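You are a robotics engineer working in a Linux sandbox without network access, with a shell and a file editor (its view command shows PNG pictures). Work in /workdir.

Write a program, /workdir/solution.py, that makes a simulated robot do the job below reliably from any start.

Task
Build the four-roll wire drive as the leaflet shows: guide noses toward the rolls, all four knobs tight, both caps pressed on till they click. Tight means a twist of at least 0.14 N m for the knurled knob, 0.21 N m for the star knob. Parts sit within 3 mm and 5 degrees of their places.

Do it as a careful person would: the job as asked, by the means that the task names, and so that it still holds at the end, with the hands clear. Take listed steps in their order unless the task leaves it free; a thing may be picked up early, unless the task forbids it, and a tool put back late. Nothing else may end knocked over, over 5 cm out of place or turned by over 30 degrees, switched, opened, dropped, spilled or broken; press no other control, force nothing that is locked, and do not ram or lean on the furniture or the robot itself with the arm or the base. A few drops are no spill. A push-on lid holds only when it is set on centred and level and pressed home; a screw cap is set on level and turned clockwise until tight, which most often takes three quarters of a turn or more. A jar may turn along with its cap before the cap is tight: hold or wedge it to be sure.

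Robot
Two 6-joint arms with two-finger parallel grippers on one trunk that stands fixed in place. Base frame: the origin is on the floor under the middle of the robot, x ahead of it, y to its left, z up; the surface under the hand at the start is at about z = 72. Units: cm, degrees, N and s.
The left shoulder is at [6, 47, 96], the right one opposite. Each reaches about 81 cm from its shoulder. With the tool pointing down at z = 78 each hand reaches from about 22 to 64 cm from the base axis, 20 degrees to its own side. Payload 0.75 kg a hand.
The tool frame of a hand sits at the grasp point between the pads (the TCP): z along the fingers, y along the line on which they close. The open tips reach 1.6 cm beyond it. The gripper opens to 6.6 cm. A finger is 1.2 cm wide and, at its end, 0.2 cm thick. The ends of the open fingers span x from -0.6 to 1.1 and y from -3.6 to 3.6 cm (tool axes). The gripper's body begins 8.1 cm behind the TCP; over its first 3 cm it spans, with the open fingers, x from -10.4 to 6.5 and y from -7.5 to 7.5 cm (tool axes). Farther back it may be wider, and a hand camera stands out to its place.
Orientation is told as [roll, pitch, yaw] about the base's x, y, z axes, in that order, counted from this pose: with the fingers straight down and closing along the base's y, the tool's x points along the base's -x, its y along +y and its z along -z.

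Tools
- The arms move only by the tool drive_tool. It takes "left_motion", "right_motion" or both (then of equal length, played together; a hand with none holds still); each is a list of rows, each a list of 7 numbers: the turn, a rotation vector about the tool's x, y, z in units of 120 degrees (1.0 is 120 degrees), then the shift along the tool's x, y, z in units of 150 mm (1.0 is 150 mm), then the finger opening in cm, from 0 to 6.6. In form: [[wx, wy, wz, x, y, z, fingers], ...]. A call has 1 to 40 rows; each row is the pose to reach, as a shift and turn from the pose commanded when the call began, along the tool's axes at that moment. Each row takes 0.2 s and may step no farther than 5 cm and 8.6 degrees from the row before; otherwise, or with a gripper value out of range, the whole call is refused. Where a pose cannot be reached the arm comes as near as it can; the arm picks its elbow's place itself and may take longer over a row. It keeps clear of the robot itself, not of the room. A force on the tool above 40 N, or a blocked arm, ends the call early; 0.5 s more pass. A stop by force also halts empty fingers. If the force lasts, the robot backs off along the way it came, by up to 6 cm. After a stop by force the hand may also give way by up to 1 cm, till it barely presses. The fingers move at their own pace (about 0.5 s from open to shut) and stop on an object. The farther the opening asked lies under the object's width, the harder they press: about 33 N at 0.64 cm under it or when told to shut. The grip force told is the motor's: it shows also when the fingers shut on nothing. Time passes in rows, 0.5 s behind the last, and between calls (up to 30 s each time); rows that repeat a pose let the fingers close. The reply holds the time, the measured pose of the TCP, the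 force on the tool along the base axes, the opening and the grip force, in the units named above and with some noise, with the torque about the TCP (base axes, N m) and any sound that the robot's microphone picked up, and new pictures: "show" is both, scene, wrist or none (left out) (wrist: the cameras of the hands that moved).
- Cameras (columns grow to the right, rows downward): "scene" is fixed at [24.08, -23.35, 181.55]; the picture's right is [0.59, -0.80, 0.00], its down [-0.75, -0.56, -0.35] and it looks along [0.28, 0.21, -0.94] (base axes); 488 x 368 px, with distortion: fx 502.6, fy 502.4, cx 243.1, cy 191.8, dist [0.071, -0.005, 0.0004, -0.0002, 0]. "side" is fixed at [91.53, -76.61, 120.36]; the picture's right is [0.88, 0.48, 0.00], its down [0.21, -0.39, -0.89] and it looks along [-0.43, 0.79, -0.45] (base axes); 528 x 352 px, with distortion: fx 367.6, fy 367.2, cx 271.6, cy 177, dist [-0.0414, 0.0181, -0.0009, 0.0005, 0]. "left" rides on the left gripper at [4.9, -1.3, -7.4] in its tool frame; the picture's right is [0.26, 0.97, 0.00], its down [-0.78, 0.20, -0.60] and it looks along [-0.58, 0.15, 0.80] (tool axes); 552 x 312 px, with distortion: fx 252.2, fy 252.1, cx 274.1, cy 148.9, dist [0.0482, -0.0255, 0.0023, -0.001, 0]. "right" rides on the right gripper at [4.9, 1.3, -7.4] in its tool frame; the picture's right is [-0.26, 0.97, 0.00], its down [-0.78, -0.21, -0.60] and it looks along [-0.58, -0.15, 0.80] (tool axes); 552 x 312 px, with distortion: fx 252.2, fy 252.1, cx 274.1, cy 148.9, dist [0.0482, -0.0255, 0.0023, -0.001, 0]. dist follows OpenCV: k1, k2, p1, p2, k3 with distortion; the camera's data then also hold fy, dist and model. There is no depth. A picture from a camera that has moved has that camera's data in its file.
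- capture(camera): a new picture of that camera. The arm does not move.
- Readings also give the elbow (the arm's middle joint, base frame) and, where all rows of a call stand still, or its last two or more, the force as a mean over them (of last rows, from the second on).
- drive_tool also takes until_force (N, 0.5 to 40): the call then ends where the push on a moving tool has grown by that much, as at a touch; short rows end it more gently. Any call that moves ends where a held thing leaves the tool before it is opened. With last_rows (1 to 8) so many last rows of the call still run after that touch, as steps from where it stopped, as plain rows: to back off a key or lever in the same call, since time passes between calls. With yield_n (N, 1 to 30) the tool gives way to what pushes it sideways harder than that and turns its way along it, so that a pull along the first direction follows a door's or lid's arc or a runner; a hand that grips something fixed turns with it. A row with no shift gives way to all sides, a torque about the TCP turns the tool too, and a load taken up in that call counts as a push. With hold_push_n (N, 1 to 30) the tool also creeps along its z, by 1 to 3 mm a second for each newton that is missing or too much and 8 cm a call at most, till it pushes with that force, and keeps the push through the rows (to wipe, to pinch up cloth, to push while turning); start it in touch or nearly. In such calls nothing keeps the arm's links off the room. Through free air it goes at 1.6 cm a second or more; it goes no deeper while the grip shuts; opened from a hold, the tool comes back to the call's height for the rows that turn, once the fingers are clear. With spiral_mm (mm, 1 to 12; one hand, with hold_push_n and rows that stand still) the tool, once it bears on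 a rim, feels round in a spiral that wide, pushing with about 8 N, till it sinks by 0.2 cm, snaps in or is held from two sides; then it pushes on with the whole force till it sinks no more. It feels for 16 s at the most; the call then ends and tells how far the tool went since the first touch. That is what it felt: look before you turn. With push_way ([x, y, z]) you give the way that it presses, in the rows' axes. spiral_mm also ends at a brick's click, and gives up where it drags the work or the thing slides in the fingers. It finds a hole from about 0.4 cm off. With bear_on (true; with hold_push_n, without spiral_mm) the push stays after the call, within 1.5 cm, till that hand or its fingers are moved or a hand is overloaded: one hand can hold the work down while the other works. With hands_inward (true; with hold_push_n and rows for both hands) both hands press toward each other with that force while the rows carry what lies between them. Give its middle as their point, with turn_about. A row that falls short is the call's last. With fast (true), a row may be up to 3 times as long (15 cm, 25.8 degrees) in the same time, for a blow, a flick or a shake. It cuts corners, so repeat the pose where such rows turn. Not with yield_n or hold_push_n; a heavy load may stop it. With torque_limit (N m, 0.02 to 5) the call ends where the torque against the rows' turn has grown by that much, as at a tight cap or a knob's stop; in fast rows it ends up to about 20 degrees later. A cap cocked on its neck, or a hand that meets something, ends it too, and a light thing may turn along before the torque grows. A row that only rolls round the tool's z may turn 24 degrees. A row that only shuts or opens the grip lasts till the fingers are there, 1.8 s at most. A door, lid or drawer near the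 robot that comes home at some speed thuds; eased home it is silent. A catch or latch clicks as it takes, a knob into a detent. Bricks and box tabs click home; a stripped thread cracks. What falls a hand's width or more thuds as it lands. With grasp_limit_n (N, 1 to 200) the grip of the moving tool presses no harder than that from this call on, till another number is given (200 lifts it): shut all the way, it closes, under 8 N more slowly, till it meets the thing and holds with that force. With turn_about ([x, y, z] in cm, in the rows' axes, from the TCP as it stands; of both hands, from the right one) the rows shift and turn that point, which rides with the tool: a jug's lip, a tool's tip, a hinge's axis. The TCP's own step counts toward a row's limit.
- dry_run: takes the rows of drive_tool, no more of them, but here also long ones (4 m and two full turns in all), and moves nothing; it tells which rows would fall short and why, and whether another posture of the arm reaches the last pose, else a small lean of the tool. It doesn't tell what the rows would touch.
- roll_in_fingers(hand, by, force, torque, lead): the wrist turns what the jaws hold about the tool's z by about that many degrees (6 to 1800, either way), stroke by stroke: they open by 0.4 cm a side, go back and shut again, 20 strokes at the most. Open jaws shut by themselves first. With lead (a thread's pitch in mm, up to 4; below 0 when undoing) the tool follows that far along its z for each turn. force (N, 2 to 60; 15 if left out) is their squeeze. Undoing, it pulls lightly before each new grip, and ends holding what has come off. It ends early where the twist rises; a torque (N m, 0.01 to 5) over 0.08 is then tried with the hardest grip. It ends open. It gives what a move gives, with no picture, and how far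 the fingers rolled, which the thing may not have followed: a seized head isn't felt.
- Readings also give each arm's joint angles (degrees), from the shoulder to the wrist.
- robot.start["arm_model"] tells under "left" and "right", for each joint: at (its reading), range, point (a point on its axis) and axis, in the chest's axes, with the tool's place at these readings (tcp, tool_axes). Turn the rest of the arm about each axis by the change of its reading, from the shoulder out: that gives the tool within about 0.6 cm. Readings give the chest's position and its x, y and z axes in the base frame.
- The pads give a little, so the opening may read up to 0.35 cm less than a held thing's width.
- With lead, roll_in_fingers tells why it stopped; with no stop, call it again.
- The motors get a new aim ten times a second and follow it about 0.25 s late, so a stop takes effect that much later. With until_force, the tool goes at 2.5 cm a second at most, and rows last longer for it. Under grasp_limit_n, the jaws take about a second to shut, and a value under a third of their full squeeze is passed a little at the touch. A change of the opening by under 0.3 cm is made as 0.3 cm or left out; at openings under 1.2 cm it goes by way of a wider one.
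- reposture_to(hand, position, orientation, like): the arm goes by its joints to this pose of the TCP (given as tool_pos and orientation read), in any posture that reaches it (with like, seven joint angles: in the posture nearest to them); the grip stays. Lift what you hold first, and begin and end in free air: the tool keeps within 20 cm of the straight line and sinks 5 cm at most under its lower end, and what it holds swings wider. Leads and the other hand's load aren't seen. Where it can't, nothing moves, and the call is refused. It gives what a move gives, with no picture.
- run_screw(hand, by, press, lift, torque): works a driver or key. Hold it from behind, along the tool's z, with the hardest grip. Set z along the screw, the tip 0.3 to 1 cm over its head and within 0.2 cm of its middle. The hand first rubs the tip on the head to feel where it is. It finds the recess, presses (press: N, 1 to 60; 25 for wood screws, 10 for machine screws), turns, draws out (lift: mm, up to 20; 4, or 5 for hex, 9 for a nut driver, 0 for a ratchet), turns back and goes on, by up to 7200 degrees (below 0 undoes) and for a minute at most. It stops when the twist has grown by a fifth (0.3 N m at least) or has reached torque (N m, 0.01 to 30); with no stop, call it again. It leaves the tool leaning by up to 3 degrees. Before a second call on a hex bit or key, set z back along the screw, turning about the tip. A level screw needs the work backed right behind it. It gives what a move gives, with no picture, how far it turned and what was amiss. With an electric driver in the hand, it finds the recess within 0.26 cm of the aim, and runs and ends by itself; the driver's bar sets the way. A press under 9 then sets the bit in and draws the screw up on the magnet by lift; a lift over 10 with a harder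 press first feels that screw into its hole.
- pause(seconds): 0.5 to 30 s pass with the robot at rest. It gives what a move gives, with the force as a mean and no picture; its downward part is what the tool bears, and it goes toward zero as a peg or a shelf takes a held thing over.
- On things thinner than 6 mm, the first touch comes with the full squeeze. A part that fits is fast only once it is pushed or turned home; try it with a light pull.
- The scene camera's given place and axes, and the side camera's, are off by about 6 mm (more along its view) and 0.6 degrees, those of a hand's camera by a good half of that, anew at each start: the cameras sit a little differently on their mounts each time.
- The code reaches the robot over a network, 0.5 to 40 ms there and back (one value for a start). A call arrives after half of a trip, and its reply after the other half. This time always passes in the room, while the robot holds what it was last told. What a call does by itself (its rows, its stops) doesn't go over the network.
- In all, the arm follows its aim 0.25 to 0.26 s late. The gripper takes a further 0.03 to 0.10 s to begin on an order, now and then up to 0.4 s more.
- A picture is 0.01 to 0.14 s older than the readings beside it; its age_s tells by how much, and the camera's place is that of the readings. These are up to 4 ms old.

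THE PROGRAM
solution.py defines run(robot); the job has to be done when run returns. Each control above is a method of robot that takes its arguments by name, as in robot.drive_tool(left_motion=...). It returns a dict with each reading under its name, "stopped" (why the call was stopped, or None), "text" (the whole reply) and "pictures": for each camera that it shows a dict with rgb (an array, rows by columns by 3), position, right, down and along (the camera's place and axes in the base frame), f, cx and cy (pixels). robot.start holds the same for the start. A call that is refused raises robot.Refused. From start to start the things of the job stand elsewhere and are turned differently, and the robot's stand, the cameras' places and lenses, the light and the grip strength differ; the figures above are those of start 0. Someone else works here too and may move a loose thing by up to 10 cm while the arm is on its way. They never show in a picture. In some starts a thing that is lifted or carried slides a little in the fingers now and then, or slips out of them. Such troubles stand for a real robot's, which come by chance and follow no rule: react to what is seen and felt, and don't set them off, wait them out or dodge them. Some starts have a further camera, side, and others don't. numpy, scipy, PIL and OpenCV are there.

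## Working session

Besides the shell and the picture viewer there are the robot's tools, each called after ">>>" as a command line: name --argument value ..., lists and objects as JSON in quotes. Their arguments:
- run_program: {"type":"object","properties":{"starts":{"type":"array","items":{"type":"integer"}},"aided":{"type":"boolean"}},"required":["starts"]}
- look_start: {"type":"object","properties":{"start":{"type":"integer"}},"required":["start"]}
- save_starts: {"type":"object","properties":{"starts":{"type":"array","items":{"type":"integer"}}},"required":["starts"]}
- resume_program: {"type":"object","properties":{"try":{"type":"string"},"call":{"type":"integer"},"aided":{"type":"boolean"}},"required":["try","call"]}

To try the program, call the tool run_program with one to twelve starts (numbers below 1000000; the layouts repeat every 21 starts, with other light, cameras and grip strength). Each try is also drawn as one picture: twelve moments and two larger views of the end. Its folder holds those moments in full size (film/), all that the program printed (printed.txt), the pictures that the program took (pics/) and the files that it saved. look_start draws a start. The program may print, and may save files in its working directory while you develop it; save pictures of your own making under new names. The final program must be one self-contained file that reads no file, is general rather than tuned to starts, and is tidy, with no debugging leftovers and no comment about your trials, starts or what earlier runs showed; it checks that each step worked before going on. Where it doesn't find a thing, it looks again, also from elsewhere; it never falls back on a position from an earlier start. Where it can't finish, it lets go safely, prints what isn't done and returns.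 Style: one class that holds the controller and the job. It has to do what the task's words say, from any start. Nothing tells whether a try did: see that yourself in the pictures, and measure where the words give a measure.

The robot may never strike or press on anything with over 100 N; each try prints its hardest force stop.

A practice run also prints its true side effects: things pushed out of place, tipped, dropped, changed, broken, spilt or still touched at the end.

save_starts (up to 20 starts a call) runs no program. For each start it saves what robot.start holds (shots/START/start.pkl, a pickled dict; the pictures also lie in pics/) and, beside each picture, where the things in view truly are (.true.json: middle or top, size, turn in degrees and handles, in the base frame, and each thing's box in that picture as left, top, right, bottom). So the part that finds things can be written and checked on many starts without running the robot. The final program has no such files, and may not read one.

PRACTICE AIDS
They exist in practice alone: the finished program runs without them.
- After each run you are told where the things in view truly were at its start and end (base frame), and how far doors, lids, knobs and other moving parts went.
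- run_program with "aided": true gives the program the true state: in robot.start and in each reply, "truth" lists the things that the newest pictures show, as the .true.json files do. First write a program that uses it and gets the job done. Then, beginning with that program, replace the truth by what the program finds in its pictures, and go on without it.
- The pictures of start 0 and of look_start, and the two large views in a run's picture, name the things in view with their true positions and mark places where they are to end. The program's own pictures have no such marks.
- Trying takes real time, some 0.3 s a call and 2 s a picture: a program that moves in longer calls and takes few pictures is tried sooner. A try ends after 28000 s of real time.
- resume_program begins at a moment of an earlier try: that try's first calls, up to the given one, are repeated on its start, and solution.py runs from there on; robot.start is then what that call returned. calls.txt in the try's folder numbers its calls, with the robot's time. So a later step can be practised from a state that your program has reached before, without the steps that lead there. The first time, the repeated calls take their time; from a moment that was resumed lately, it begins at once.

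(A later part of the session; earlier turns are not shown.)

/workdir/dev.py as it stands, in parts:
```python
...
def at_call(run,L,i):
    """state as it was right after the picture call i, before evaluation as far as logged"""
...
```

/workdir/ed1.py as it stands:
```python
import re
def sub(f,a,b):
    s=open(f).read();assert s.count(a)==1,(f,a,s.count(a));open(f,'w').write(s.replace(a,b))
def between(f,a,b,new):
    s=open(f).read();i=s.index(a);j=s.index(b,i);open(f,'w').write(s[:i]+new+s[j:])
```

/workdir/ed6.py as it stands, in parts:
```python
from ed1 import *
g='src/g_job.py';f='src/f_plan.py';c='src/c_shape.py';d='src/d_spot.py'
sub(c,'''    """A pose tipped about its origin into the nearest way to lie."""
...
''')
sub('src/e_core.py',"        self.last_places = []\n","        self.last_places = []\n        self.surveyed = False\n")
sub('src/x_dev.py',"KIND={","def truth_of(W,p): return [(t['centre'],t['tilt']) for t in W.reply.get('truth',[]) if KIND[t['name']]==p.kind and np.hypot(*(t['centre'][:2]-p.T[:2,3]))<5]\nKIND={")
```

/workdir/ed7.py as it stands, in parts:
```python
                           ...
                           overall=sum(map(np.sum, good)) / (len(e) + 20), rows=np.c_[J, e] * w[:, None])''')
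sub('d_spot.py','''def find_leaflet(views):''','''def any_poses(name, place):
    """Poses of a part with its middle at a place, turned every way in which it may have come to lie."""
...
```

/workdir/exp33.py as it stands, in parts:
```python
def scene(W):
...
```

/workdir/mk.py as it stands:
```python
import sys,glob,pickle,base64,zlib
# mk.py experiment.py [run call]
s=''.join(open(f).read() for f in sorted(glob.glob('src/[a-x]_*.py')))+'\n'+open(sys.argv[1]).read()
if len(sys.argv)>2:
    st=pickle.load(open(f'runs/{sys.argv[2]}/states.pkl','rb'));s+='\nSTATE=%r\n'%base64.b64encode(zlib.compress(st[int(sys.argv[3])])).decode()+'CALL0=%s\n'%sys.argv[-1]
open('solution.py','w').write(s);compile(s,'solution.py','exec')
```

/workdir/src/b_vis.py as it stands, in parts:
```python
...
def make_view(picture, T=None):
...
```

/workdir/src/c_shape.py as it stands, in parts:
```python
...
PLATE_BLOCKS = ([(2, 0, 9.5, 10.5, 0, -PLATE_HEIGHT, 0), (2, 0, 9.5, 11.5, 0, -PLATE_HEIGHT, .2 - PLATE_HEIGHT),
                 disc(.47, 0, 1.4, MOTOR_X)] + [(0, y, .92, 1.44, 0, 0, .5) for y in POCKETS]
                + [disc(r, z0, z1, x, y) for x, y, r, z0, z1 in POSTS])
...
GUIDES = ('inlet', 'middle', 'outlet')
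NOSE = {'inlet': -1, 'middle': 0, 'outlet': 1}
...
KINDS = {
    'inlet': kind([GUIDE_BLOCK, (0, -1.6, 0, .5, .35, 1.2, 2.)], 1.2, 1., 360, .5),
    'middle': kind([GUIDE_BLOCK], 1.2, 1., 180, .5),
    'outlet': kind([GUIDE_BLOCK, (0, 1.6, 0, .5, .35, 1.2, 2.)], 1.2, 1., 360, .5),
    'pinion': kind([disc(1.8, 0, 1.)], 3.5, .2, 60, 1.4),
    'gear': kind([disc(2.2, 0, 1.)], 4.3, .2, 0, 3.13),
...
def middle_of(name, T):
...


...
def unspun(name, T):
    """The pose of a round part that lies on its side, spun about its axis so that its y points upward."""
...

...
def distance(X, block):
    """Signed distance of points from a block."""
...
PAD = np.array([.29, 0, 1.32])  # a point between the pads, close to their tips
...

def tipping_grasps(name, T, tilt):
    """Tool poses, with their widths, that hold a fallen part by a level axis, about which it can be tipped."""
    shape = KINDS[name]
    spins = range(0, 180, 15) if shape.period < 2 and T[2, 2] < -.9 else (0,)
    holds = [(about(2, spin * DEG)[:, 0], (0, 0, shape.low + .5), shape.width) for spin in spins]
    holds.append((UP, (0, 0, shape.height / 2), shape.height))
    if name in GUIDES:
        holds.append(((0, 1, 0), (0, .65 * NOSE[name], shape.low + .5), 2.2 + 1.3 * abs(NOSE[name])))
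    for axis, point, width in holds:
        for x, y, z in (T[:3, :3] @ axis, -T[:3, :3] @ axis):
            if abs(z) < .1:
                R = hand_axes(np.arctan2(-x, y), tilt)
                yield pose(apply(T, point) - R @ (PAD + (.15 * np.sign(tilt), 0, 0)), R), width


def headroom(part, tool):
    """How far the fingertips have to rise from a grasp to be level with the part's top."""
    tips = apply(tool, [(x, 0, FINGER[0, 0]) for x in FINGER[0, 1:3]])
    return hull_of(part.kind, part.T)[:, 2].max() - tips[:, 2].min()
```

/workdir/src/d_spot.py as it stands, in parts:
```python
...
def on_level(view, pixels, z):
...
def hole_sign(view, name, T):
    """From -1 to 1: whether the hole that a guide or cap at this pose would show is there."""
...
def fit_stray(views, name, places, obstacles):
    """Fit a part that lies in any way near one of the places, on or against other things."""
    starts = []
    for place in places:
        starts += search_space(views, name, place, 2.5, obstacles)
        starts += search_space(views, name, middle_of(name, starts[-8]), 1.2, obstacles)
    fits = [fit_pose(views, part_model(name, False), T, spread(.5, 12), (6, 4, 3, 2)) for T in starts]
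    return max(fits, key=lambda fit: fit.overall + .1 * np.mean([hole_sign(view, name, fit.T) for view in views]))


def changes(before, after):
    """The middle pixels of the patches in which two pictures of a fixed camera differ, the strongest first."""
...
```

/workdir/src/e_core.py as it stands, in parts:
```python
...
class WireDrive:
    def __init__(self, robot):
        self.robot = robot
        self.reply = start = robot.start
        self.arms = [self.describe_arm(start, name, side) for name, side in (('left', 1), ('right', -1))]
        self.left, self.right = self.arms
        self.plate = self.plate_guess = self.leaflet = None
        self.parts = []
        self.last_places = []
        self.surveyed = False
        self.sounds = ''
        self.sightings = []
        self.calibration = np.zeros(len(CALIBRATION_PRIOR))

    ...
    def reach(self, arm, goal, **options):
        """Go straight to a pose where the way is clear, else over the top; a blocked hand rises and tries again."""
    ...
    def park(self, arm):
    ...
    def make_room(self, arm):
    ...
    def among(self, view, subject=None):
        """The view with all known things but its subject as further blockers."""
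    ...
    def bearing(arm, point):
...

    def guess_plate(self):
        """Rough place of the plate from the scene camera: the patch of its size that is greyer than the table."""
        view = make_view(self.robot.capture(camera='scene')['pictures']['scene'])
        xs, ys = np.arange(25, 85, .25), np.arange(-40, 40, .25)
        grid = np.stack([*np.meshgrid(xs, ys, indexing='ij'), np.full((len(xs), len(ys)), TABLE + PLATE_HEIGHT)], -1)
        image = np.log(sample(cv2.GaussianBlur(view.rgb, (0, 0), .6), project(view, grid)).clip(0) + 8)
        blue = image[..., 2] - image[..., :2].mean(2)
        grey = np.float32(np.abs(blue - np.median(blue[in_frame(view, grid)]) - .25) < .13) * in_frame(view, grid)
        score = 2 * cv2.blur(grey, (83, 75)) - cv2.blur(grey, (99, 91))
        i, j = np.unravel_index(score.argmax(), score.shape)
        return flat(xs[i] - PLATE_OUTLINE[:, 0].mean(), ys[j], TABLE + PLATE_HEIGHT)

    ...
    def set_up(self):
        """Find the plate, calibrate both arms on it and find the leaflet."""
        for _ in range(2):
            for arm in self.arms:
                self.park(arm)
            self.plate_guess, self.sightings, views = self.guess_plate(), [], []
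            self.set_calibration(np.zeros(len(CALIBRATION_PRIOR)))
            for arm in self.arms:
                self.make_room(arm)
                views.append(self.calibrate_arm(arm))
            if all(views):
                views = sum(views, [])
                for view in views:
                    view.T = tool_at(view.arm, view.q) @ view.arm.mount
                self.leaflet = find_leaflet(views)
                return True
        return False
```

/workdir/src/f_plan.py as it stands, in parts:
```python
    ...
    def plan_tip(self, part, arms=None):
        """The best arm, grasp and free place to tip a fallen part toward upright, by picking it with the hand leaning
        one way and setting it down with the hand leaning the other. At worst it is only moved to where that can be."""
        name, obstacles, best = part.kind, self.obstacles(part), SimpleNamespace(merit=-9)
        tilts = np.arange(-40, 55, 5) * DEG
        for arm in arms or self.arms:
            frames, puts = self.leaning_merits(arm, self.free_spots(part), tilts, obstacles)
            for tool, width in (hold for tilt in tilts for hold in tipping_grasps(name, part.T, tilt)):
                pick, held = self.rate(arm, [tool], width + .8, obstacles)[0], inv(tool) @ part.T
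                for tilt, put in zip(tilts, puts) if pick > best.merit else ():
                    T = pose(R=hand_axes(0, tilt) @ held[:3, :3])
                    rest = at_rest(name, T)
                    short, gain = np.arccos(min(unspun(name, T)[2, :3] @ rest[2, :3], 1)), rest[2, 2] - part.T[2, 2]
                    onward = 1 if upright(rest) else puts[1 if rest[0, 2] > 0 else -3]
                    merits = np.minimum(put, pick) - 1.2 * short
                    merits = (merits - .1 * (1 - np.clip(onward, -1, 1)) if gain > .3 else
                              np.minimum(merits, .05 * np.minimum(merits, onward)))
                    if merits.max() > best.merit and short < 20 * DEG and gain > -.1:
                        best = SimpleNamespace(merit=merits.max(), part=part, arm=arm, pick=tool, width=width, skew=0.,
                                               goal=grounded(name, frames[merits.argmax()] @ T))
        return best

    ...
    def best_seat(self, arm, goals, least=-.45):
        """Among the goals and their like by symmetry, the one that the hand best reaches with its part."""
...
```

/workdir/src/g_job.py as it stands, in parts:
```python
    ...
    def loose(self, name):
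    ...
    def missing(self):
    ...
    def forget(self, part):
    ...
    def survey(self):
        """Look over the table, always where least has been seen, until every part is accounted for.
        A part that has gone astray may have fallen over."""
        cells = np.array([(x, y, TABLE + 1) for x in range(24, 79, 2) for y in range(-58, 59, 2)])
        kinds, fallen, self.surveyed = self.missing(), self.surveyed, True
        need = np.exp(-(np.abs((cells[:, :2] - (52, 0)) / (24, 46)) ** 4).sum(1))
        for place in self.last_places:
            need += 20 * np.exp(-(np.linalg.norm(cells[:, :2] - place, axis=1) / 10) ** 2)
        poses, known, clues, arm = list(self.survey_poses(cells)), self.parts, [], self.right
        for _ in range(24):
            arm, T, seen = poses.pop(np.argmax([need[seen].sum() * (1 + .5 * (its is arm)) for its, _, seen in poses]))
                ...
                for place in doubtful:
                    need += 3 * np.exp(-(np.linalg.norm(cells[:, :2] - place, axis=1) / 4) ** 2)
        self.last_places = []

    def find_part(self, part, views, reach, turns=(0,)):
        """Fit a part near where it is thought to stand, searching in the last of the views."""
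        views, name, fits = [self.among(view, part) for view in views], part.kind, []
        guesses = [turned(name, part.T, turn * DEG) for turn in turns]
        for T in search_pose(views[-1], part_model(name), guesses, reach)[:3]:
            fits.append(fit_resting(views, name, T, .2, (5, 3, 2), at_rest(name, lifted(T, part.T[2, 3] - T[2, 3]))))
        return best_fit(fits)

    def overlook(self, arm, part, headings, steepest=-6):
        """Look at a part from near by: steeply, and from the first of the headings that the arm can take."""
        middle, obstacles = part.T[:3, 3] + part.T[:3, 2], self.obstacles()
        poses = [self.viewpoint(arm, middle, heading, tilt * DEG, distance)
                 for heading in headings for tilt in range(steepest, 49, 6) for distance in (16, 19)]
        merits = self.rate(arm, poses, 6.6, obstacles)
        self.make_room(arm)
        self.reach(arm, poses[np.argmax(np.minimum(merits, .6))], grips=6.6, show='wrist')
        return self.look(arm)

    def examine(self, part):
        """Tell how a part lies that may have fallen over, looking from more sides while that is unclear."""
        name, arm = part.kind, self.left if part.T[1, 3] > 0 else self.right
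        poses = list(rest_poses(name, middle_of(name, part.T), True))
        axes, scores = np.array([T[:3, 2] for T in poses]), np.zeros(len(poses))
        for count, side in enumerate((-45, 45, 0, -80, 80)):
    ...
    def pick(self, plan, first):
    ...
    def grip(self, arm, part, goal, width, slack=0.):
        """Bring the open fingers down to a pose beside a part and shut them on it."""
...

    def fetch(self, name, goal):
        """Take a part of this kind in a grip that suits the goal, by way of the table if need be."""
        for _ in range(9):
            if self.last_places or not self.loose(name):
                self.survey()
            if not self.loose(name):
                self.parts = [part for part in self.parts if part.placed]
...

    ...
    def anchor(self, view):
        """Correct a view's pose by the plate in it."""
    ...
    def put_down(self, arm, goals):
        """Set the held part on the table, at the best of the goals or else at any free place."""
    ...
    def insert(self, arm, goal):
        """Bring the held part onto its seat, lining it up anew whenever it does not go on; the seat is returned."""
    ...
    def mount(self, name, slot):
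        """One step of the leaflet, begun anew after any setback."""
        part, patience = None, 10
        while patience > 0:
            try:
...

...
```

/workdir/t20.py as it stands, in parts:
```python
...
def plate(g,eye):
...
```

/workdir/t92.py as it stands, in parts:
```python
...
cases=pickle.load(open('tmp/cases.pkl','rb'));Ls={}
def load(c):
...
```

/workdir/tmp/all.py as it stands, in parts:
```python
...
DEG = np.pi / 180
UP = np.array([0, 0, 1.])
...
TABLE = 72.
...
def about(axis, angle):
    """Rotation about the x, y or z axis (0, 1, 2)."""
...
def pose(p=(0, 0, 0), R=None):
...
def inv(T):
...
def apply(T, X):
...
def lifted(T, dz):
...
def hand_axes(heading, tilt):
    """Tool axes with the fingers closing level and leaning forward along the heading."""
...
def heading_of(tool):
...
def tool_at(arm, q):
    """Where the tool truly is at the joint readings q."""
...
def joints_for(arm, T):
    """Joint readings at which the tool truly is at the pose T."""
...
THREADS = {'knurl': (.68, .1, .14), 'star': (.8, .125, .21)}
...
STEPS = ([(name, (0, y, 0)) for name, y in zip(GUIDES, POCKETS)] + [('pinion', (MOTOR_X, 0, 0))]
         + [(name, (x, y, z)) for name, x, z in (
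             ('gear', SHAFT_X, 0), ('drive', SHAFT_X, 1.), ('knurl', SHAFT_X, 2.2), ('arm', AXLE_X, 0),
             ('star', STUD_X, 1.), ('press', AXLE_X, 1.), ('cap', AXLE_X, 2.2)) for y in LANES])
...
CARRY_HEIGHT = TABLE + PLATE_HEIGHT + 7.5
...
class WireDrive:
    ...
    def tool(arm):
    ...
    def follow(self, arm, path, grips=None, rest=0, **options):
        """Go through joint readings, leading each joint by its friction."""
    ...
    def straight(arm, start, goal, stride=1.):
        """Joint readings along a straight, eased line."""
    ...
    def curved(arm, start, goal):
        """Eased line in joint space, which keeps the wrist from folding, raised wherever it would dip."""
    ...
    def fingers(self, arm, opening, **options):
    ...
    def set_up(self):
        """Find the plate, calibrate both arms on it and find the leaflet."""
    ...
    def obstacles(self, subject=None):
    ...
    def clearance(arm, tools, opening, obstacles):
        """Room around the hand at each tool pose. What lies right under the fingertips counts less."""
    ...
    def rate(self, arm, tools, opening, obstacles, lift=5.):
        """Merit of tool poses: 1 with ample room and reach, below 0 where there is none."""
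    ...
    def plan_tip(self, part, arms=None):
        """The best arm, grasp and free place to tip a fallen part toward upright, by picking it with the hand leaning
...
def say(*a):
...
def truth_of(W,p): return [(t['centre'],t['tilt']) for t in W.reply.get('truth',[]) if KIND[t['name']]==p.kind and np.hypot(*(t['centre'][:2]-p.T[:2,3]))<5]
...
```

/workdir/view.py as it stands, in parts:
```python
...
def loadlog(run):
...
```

```bash
cd /workdir/src && cat > ../ed8.py <<'E'
from ed1 import *
between('c_shape.py','def tipping_grasps(','def headroom(','''def tipping_grasps(name, T, tilt):
    """Tool poses, with their widths, that hold a fallen part by a near-level axis, about which it can be tipped."""
    shape = KINDS[name]
    holds = [(about(2, spin * DEG)[:, 0], (0, 0, shape.low + .5), shape.width)
             for spin in ((0,) if name in GUIDES else range(0, 180, 15))]
    holds.append((UP, (0, 0, shape.height / 2), shape.height))
    if name in GUIDES:
        holds.append(((0, 1, 0), (0, .65 * NOSE[name], shape.low + .5), 2.2 + 1.3 * abs(NOSE[name])))
    for axis, point, width in holds:
        for x, y, z in (T[:3, :3] @ axis, -T[:3, :3] @ axis):
            if abs(z) < (.3 if name in GUIDES else .2):
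                R = hand_axes(np.arctan2(-x, y), tilt)
                yield pose(apply(T, point) - R @ (PAD + (.15 * np.sign(tilt), 0, 0)), R), width


''')
sub('d_spot.py','''    return max(fits, key=lambda fit: fit.overall + .1 * np.mean([hole_sign(view, name, fit.T) for view in views]))
''','''    fit = max(fits, key=lambda fit: fit.overall + .1 * np.mean([hole_sign(view, name, fit.T) for view in views]))
    fit.T = unspun(name, fit.T)
    return fit
''')
sub('e_core.py','self.plate = self.plate_guess = self.leaflet = None','self.plate = self.plate_guess = self.leaflet = self.reference = None')
sub('e_core.py','''    def guess_plate(self):
        """Rough place of the plate from the scene camera: the patch of its size that is greyer than the table."""
        view = make_view(self.robot.capture(camera='scene')['pictures']['scene'])
''','''    def scene(self):
        """The scene camera's view, with both hands out of its way."""
        for arm in self.arms:
            self.park(arm)
        return make_view(self.robot.capture(camera='scene')['pictures']['scene'])

    def guess_plate(self):
        """Rough place of the plate from the scene camera: the patch of its size that is greyer than the table."""
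        view = self.scene()
''')
sub('e_core.py','''        for _ in range(2):
            for arm in self.arms:
                self.park(arm)
            self.plate_guess''','''        for _ in range(2):
            self.plate_guess''')
sub('g_job.py','''                    need += 3 * np.exp(-(np.linalg.norm(cells[:, :2] - place, axis=1) / 4) ** 2)
        self.last_places = []
''','''                    need += 3 * np.exp(-(np.linalg.norm(cells[:, :2] - place, axis=1) / 4) ** 2)

    def changed_places(self):
        """Where the scene has changed since the step began, nearest to the latest loss first. Each change is
        given by the places that it may stand for: on the plate, on the table, or both."""
        view, found = self.scene(), []
        view.T = pose(self.plate[:3, 3] - self.plate_guess[:3, 3]) @ view.T
        for pixel in changes(self.reference, view):
            high, low = (on_level(view, pixel, z + 1.1)[0] for z in (self.plate[2, 3], TABLE))
            outside = distance(apply(inv(self.plate), high) - 3.5 * UP, PLATE_BLOCKS[0])
            if outside < 25 and low[0] > 24:
                found.append([place for place, likely in ((high, outside < 1.5), (low, outside > -1.5)) if likely])
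        loss = self.last_places[-1] if self.last_places else self.plate[:2, 3]
        return sorted(found, key=lambda places: np.linalg.norm(places[0][:2] - loss))

    def account_for_parts(self, name):
        """Find the missing parts. A lost one of this kind is sought on the plate, then all over the table,
        and last among other things, wherever the scene has changed."""
        changed = self.changed_places() if self.surveyed and name in self.missing() else []
        any(self.rescue(name, places) for places in changed if places[0][2] > self.plate[2, 3])
        if self.missing():
            self.survey()
        if name in self.missing():
            any(self.rescue(name, places) for places in [c for c in changed if c[0][2] < self.plate[2, 3]][:3])
        self.last_places = []
''')
sub('g_job.py','''    def fetch(self, name, goal):''','''    def rescue(self, name, places):
        """Find a stray part near one of the places, however it lies, and set it on a free part of the table."""
        middle = np.mean(places, 0)
        part = SimpleNamespace(kind=name, T=pose(middle - UP), placed=False, fallen=True, nose=.5)
        self.stage = 'rescue ' + name
        views = [self.anchor(self.overlook(arm, part, self.bearing(arm, middle) + side * DEG * np.array([1, .7, .4])))
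                 for arm in self.arms if np.linalg.norm((middle - arm.shoulder)[:2]) < 78 for side in (-40, 0, 40)]
        if not views:
            return False
        fit = fit_stray([self.among(view, part) for view in views], name, places, self.obstacles())
        part.T = fit.T
        say('stray', name, '%.2f' % fit.overall, middle_of(name, fit.T), fit.T[:3, 2], truth_of(self, part))
        if fit.overall < .63:
            return False
        plan = self.plan_tip(part)
        say('rescue merit %.2f' % plan.merit)
        if plan.merit < -.8:
            raise LookupError('it has fallen where no hand can get at it')
        self.make_room(plan.arm)
        self.reach(plan.arm, lifted(plan.pick, headroom(part, plan.pick) + .6), grips=plan.width + 1.1)
        plan.arm.square = inv(plan.pick) @ part.T
        self.grip(plan.arm, part, plan.pick, plan.width)
        self.parts.append(part)
        self.put_down(plan.arm, [plan.goal])
        return True

    def fetch(self, name, goal):''')
sub('g_job.py','''            if self.last_places or not self.loose(name):
                self.survey()
''','''            if self.last_places or not self.loose(name):
                self.account_for_parts(name)
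''')
sub('g_job.py','''        part, patience = None, 10
''','''        part, patience, self.reference = None, 10, self.scene()
''')
E
PYTHONPATH=.. python ../ed8.py && cd .. && cat > t94.py <<'E'
from t92 import cases
import dev,sys,time,os
from dev import *
import multiprocessing as mp
def one(n):
    c=cases[n];name=c['name']
    if not os.path.exists(f'tmp/stray{n}.pkl') or n in (7,32,63): return
    W=at_call(c['run'],loadlog(c['run']),c['i1']+1);T=unspun(name,pickle.load(open(f'tmp/stray{n}.pkl','rb')));t0=time.time()
    part=SimpleNamespace(kind=name,T=T,placed=False);p=W.plan_tip(part)
    s='%d %s at %s zz %.2f merit %.2f'%(n,name,apply(inv(W.plate),middle_of(name,T)).round(),T[2,2],p.merit)
    if p.merit>-9: s+=' %s tilt %.0f w %.1f pick %.2f room %.2f goal zz %.2f'%(p.arm.name,np.degrees(np.arcsin(p.pick[:2,2]@about(2,heading_of(p.pick))[:2,0])),p.width,W.rate(p.arm,[p.pick],p.width+.8,W.obstacles())[0],W.clearance(p.arm,[p.pick],p.width+.8,W.obstacles())[0],p.goal[2,2])
    print(s,'%.0fs'%(time.time()-t0),flush=True)
with mp.Pool(2) as P: out=P.map(one,[int(a) for a in sys.argv[1:]] or range(len(cases)),1)
E
OMP_NUM_THREADS=1 OPENBLAS_NUM_THREADS=1 python t94.py | sort -n | sed 's/  */ /g;s/\.00//g'
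```

```text
1 inlet at [ 5 13 -5] zz -0.01 merit -0.76 left tilt -40 w 3.5 pick -0.50 room -0.36 goal zz -0.01 1s
2 middle at [-6 2 1] zz 1 merit 0.05 right tilt 10 w 2.2 pick 1 room 0.57 goal zz 1 1s
3 outlet at [-6 -3 1] zz 1 merit 0.05 right tilt 0 w 1.2 pick 1 room 1.61 goal zz 1 1s
6 pinion at [-0 -2 1] zz 0.98 merit 0.05 right tilt 15 w 3.5 pick 0.99 room 0.60 goal zz 1 1s
8 gear at [3 3 1] zz 1 merit 0.05 right tilt -35 w 4.3 pick 0.98 room 0.71 goal zz 1 1s
9 drive at [-7 8 1] zz 1 merit 0.05 left tilt 5 w 4.0 pick 1 room 0.85 goal zz 1 1s
10 arm at [5 1 1] zz -0.01 merit -0.28 left tilt -15 w 3.0 pick -0.27 room -0.25 goal zz -0.01 1s
11 star at [ -6 -10 1] zz 1 merit 0.05 left tilt 25 w 3.2 pick 1 room 1.32 goal zz 1 1s
12 press at [1 2 3] zz 0.99 merit 0.04 left tilt 15 w 4.0 pick 1 room 0.68 goal zz 0.99 1s
14 press at [-3 -7 2] zz 0.82 merit -0.26 right tilt 50 w 4.0 pick -0.11 room -0.13 goal zz 0.99 1s
15 cap at [-6 -2 1] zz 1 merit 0.05 right tilt 30 w 1.8 pick 0.99 room 0.47 goal zz 1 1s
16 cap at [ 1 -5 1] zz -0.08 merit -0.31 left tilt 25 w 1.4 pick -0.27 room -0.25 goal zz -0.03 1s
17 star at [1 2 3] zz 0.55 merit 0.05 left tilt 35 w 3.2 pick 0.96 room 0.43 goal zz 0.55 1s
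19 star at [1 5 3] zz 0.62 merit -0.20 right tilt 30 w 3.2 pick -0.15 room -0.18 goal zz 0.55 1s
20 press at [ 1 -6 2] zz 0.62 merit -0.83 right tilt 5 w 4.0 pick -0.69 room -0.55 goal zz 0.99 1s
21 press at [ 2 -7 2] zz 0.48 merit -1.11 right tilt 5 w 4.0 pick -0.77 room 0.08 goal zz 0.96 1s
22 cap at [ 4 -4 2] zz 1 merit 0.05 right tilt 20 w 1.8 pick 1 room 0.53 goal zz 1 1s
24 cap at [ 4 -4 2] zz -1 merit 0.71 right tilt -30 w 1.8 pick 0.92 room 0.42 goal zz -0.17 1s
25 drive at [-6 8 1] zz 1 merit 0.05 right tilt 25 w 4.0 pick 1 room 0.74 goal zz 1 1s
26 drive at [3 6 1] zz 1 merit 0.05 left tilt 30 w 4.0 pick 0.99 room 0.66 goal zz 1 1s
27 knurl at [-0 13 -5] zz 1 merit 0.05 left tilt -15 w 2.6 pick 0.99 room 0.47 goal zz 1 1s
28 knurl at [7 1 1] zz 1 merit 0.03 right tilt 40 w 2.6 pick 0.52 room 0.19 goal zz 1 1s
29 arm at [ 8 -6 0] zz 1 merit 0.05 right tilt 20 w 1.0 pick 1 room 1.71 goal zz 1 1s
30 arm at [ 5 -2 0] zz 1 merit 0.05 right tilt 15 w 1.0 pick 1 room 0.86 goal zz 1 1s
34 inlet at [ 1 14 -4] zz -1 merit 0.94 left tilt 50 w 1.2 pick 0.96 room 0.55 goal zz -0.01 1s
35 middle at [-4 3 1] zz 1 merit 0.05 right tilt 25 w 2.2 pick 0.98 room 0.93 goal zz 1 1s
36 outlet at [-4 -5 1] zz 1 merit 0.05 right tilt 0 w 3.5 pick 1 room 1.01 goal zz 1 1s
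37 pinion at [-6 1 1] zz 1 merit 0.05 left tilt 25 w 3.5 pick 1 room 0.61 goal zz 1 1s
38 gear at [5 6 2] zz 0.01 merit 0.62 left tilt 50 w 4.3 pick 0.63 room 2.12 goal zz 1 1s
39 gear at [10 6 2] zz 0 merit -1.52 left tilt 5 w 1.0 pick -1.52 room 0.98 goal zz 0 1s
40 drive at [10 13 -4] zz 0.02 merit 0.03 left tilt 40 w 1.2 pick 0.65 room 0.51 goal zz 0 1s
41 inlet at [-4 8 1] zz 0.02 merit 0.91 left tilt -40 w 3.5 pick 0.94 room 0.56 goal zz 1 1s
42 middle at [-1 -2 1] zz 0.34 merit -1.90 left tilt -20 w 2.2 pick -1.89 room 0.77 goal zz 1 1s
45 gear at [2 6 1] zz 0.99 merit 0.05 left tilt 30 w 4.3 pick 1 room 0.73 goal zz 1 1s
46 gear at [0 2 1] zz 0.97 merit 0.04 left tilt -40 w 4.3 pick 0.98 room 0.63 goal zz 1 1s
47 drive at [-1 6 1] zz 0.97 merit 0.04 right tilt 40 w 4.0 pick 0.98 room 0.53 goal zz 1 1s
49 drive at [ 7 13 -5] zz 0.99 merit 0.05 left tilt -35 w 4.0 pick 0.98 room 0.88 goal zz 1 1s
50 knurl at [3 9 1] zz 1 merit 0.05 left tilt 25 w 2.6 pick 1 room 0.56 goal zz 1 1s
51 outlet at [-2 -7 1] zz -1 merit 0.95 right tilt -40 w 1.2 pick 0.97 room 0.57 goal zz -0.01 1s
52 pinion at [-6 4 1] zz 1 merit 0.05 left tilt 15 w 3.5 pick 1 room 0.76 goal zz 1 1s
53 gear at [4 0 1] zz 1 merit 0.05 right tilt 30 w 4.3 pick 0.99 room 0.71 goal zz 1 1s
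54 gear at [-5 -1 2] zz 0.86 merit 0.05 right tilt 30 w 4.3 pick 0.96 room 0.43 goal zz 1 1s
55 drive at [-6 9 1] zz 1 merit 0.05 left tilt 5 w 4.0 pick 1 room 0.85 goal zz 1 1s
56 drive at [-7 8 2] zz 1 merit 0.05 left tilt 5 w 4.0 pick 1 room 2.05 goal zz 1 1s
57 knurl at [-2 9 1] zz 1 merit 0.05 left tilt 15 w 2.6 pick 1 room 0.74 goal zz 1 1s
59 gear at [-0 2 2] zz 0 merit 0.96 left tilt -40 w 4.3 pick 0.97 room 1.05 goal zz 1 1s
60 gear at [5 7 1] zz 1 merit 0.05 left tilt 20 w 4.3 pick 1 room 0.75 goal zz 1 1s
69 middle at [-3 5 1] zz -0 merit 0.05 left tilt 20 w 2.6 pick 1 room 0.63 goal zz -0 1s
70 outlet at [-9 -2 -5] zz -0.20 merit -0.43 right tilt 50 w 3.5 pick -0.27 room -0.20 goal zz -0.02 1s
71 pinion at [-5 1 1] zz 0.88 merit 0.05 left tilt 25 w 3.5 pick 1 room 0.47 goal zz 1 1s
73 gear at [-4 7 1] zz 1 merit 0.05 left tilt 15 w 4.3 pick 1 room 0.75 goal zz 1 1s
74 gear at [3 4 1] zz 1 merit 0.05 right tilt 35 w 4.3 pick 0.99 room 0.62 goal zz 1 1s
75 drive at [-2 8 1] zz 0.98 merit 0.05 left tilt -20 w 4.0 pick 0.99 room 0.51 goal zz 1 1s
76 drive at [3 2 2] zz 1 merit 0.05 right tilt 30 w 4.0 pick 1 room 1.46 goal zz 1 1s
```

```bash
cd /workdir/src && cat > ../ed9.py <<'E'
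from ed1 import *
between('g_job.py','''        any(self.rescue(name, places) for places in changed if''','''        self.last_places = []
''','''        high = [places for places in changed if places[0][2] > self.plate[2, 3]]
        for places in high:
            self.rescue(name, places)
        if self.missing():
            self.survey()
        for places in [places for places in changed if places[0][2] < self.plate[2, 3]][:3]:
            self.rescue(name, places)
''')
sub('g_job.py','''        high = [places for places in changed if places[0][2] > self.plate[2, 3]]
        for places in high:
''','''        for places in [places for places in changed if places[0][2] > self.plate[2, 3]]:
''')
sub('g_job.py','''        """Find a stray part near one of the places, however it lies, and set it on a free part of the table."""
        middle = np.mean(places, 0)
        part = SimpleNamespace(kind=name, T=pose(middle - UP), placed=False, fallen=True, nose=.5)
        self.stage = 'rescue ' + name
        views = [self.anchor(self.overlook(arm, part, self.bearing(arm, middle) + side * DEG * np.array([1, .7, .4])))
                 for arm in self.arms if np.linalg.norm((middle - arm.shoulder)[:2]) < 78 for side in (-40, 0, 40)]
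        if not views:
            return False
''','''        """If a missing part of this kind lies near one of the places, in whatever way, set it on a free spot."""
        middle = np.mean(places, 0)
        arms = [arm for arm in self.arms if np.linalg.norm((middle - arm.shoulder)[:2]) < 78]
        if name not in self.missing() or not arms:
            return
        part = SimpleNamespace(kind=name, T=pose(middle - UP), placed=False, fallen=True, nose=.5)
        self.stage = 'rescue ' + name
        views = [self.anchor(self.overlook(arm, part, self.bearing(arm, middle) + side * DEG * np.array([1, .7, .4])))
                 for arm in arms for side in (-40, 0, 40)]
''')
sub('g_job.py','''        if fit.overall < .63:
            return False
''','''        if fit.overall < .63:
            return
''')
sub('g_job.py','''        self.put_down(plan.arm, [plan.goal])
        return True
''','''        self.put_down(plan.arm, [plan.goal])
''')
sub('f_plan.py','''            for tool, width in (hold for tilt in tilts for hold in tipping_grasps(name, part.T, tilt)):
                pick, held = self.rate(arm, [tool], width + .8, obstacles)[0], inv(tool) @ part.T
''','''            for lean, tool, width in ((tilt, *hold) for tilt in tilts for hold in tipping_grasps(name, part.T, tilt)):
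                pick = self.rate(arm, [tool], width + .8, obstacles)[0] - .1 * abs(lean - 15 * DEG)
                held = inv(tool) @ part.T
''')
E
PYTHONPATH=.. python ../ed9.py && cd .. && cat > exp34.py <<'E'
def experiment(R,W):
    W.set_up()
    rng=np.random.default_rng(int(abs(R.start['right_tool_pos'][0]*100+R.start['left_tool_pos'][1]*1000)))
    k=int(rng.choice([0,1,3,4,6,8,10,10,12,14,15]));say('STAGE',k)
    def tighten(part): part.T=lifted(part.T,THREADS[part.kind][0]-.05)
    W.tighten=tighten;insert=W.insert;todo=[]
    def dropping(arm,goal):
        if not todo: return insert(arm,goal)
        todo.pop();part=arm.part;name=part.kind;seat=W.best_seat(arm,[goal],-9);W.make_room(arm);W.stage='drop '+name
        low=rng.random()<.3
        end=lifted(seat@inv(arm.held),KINDS[name].entry+1.);top=[lifted(T,max(0,CARRY_HEIGHT-T[2,3])) for T in (W.tool(arm),end)]
        path=W.straight(arm,W.tool(arm),top[0],2.);path+=W.curved(arm,path[-1],joints_for(arm,top[1]))
        if low: path+=W.straight(arm,top[1],end,2.)
        over=[i for i,q in enumerate(path) if distance(apply(inv(W.plate),(*tool_at(arm,q)[:2,3],76)),PLATE_BLOCKS[0])<-1.]
        r=len(path)-1 if low else int(rng.choice(over));path+=path[-1:]*4
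        arm.part=None;W.follow(arm,path,[0]*r+[arm.width+1]*(len(path)-r))
        if W.reply['stopped']: W.fingers(arm,arm.width+1)
        part.T=W.tool(arm)@arm.held;W.forget(part);say('DROP',name,low);raise RuntimeError('dropped')
    W.insert=dropping;n=0
    for j,(name,slot) in enumerate(STEPS):
        if j>=k: todo.append(1);n+=1
        if not W.mount(name,slot): say('FAILED',name);break
        say('DONE',name)
        if n>=7 or W.reply['time']>2200: break
    W.scene()
E
python mk.py exp34.py && python lint.py
```

```text
undefined TAP in say
unused ['__init__', 'truepose', 'run']
```

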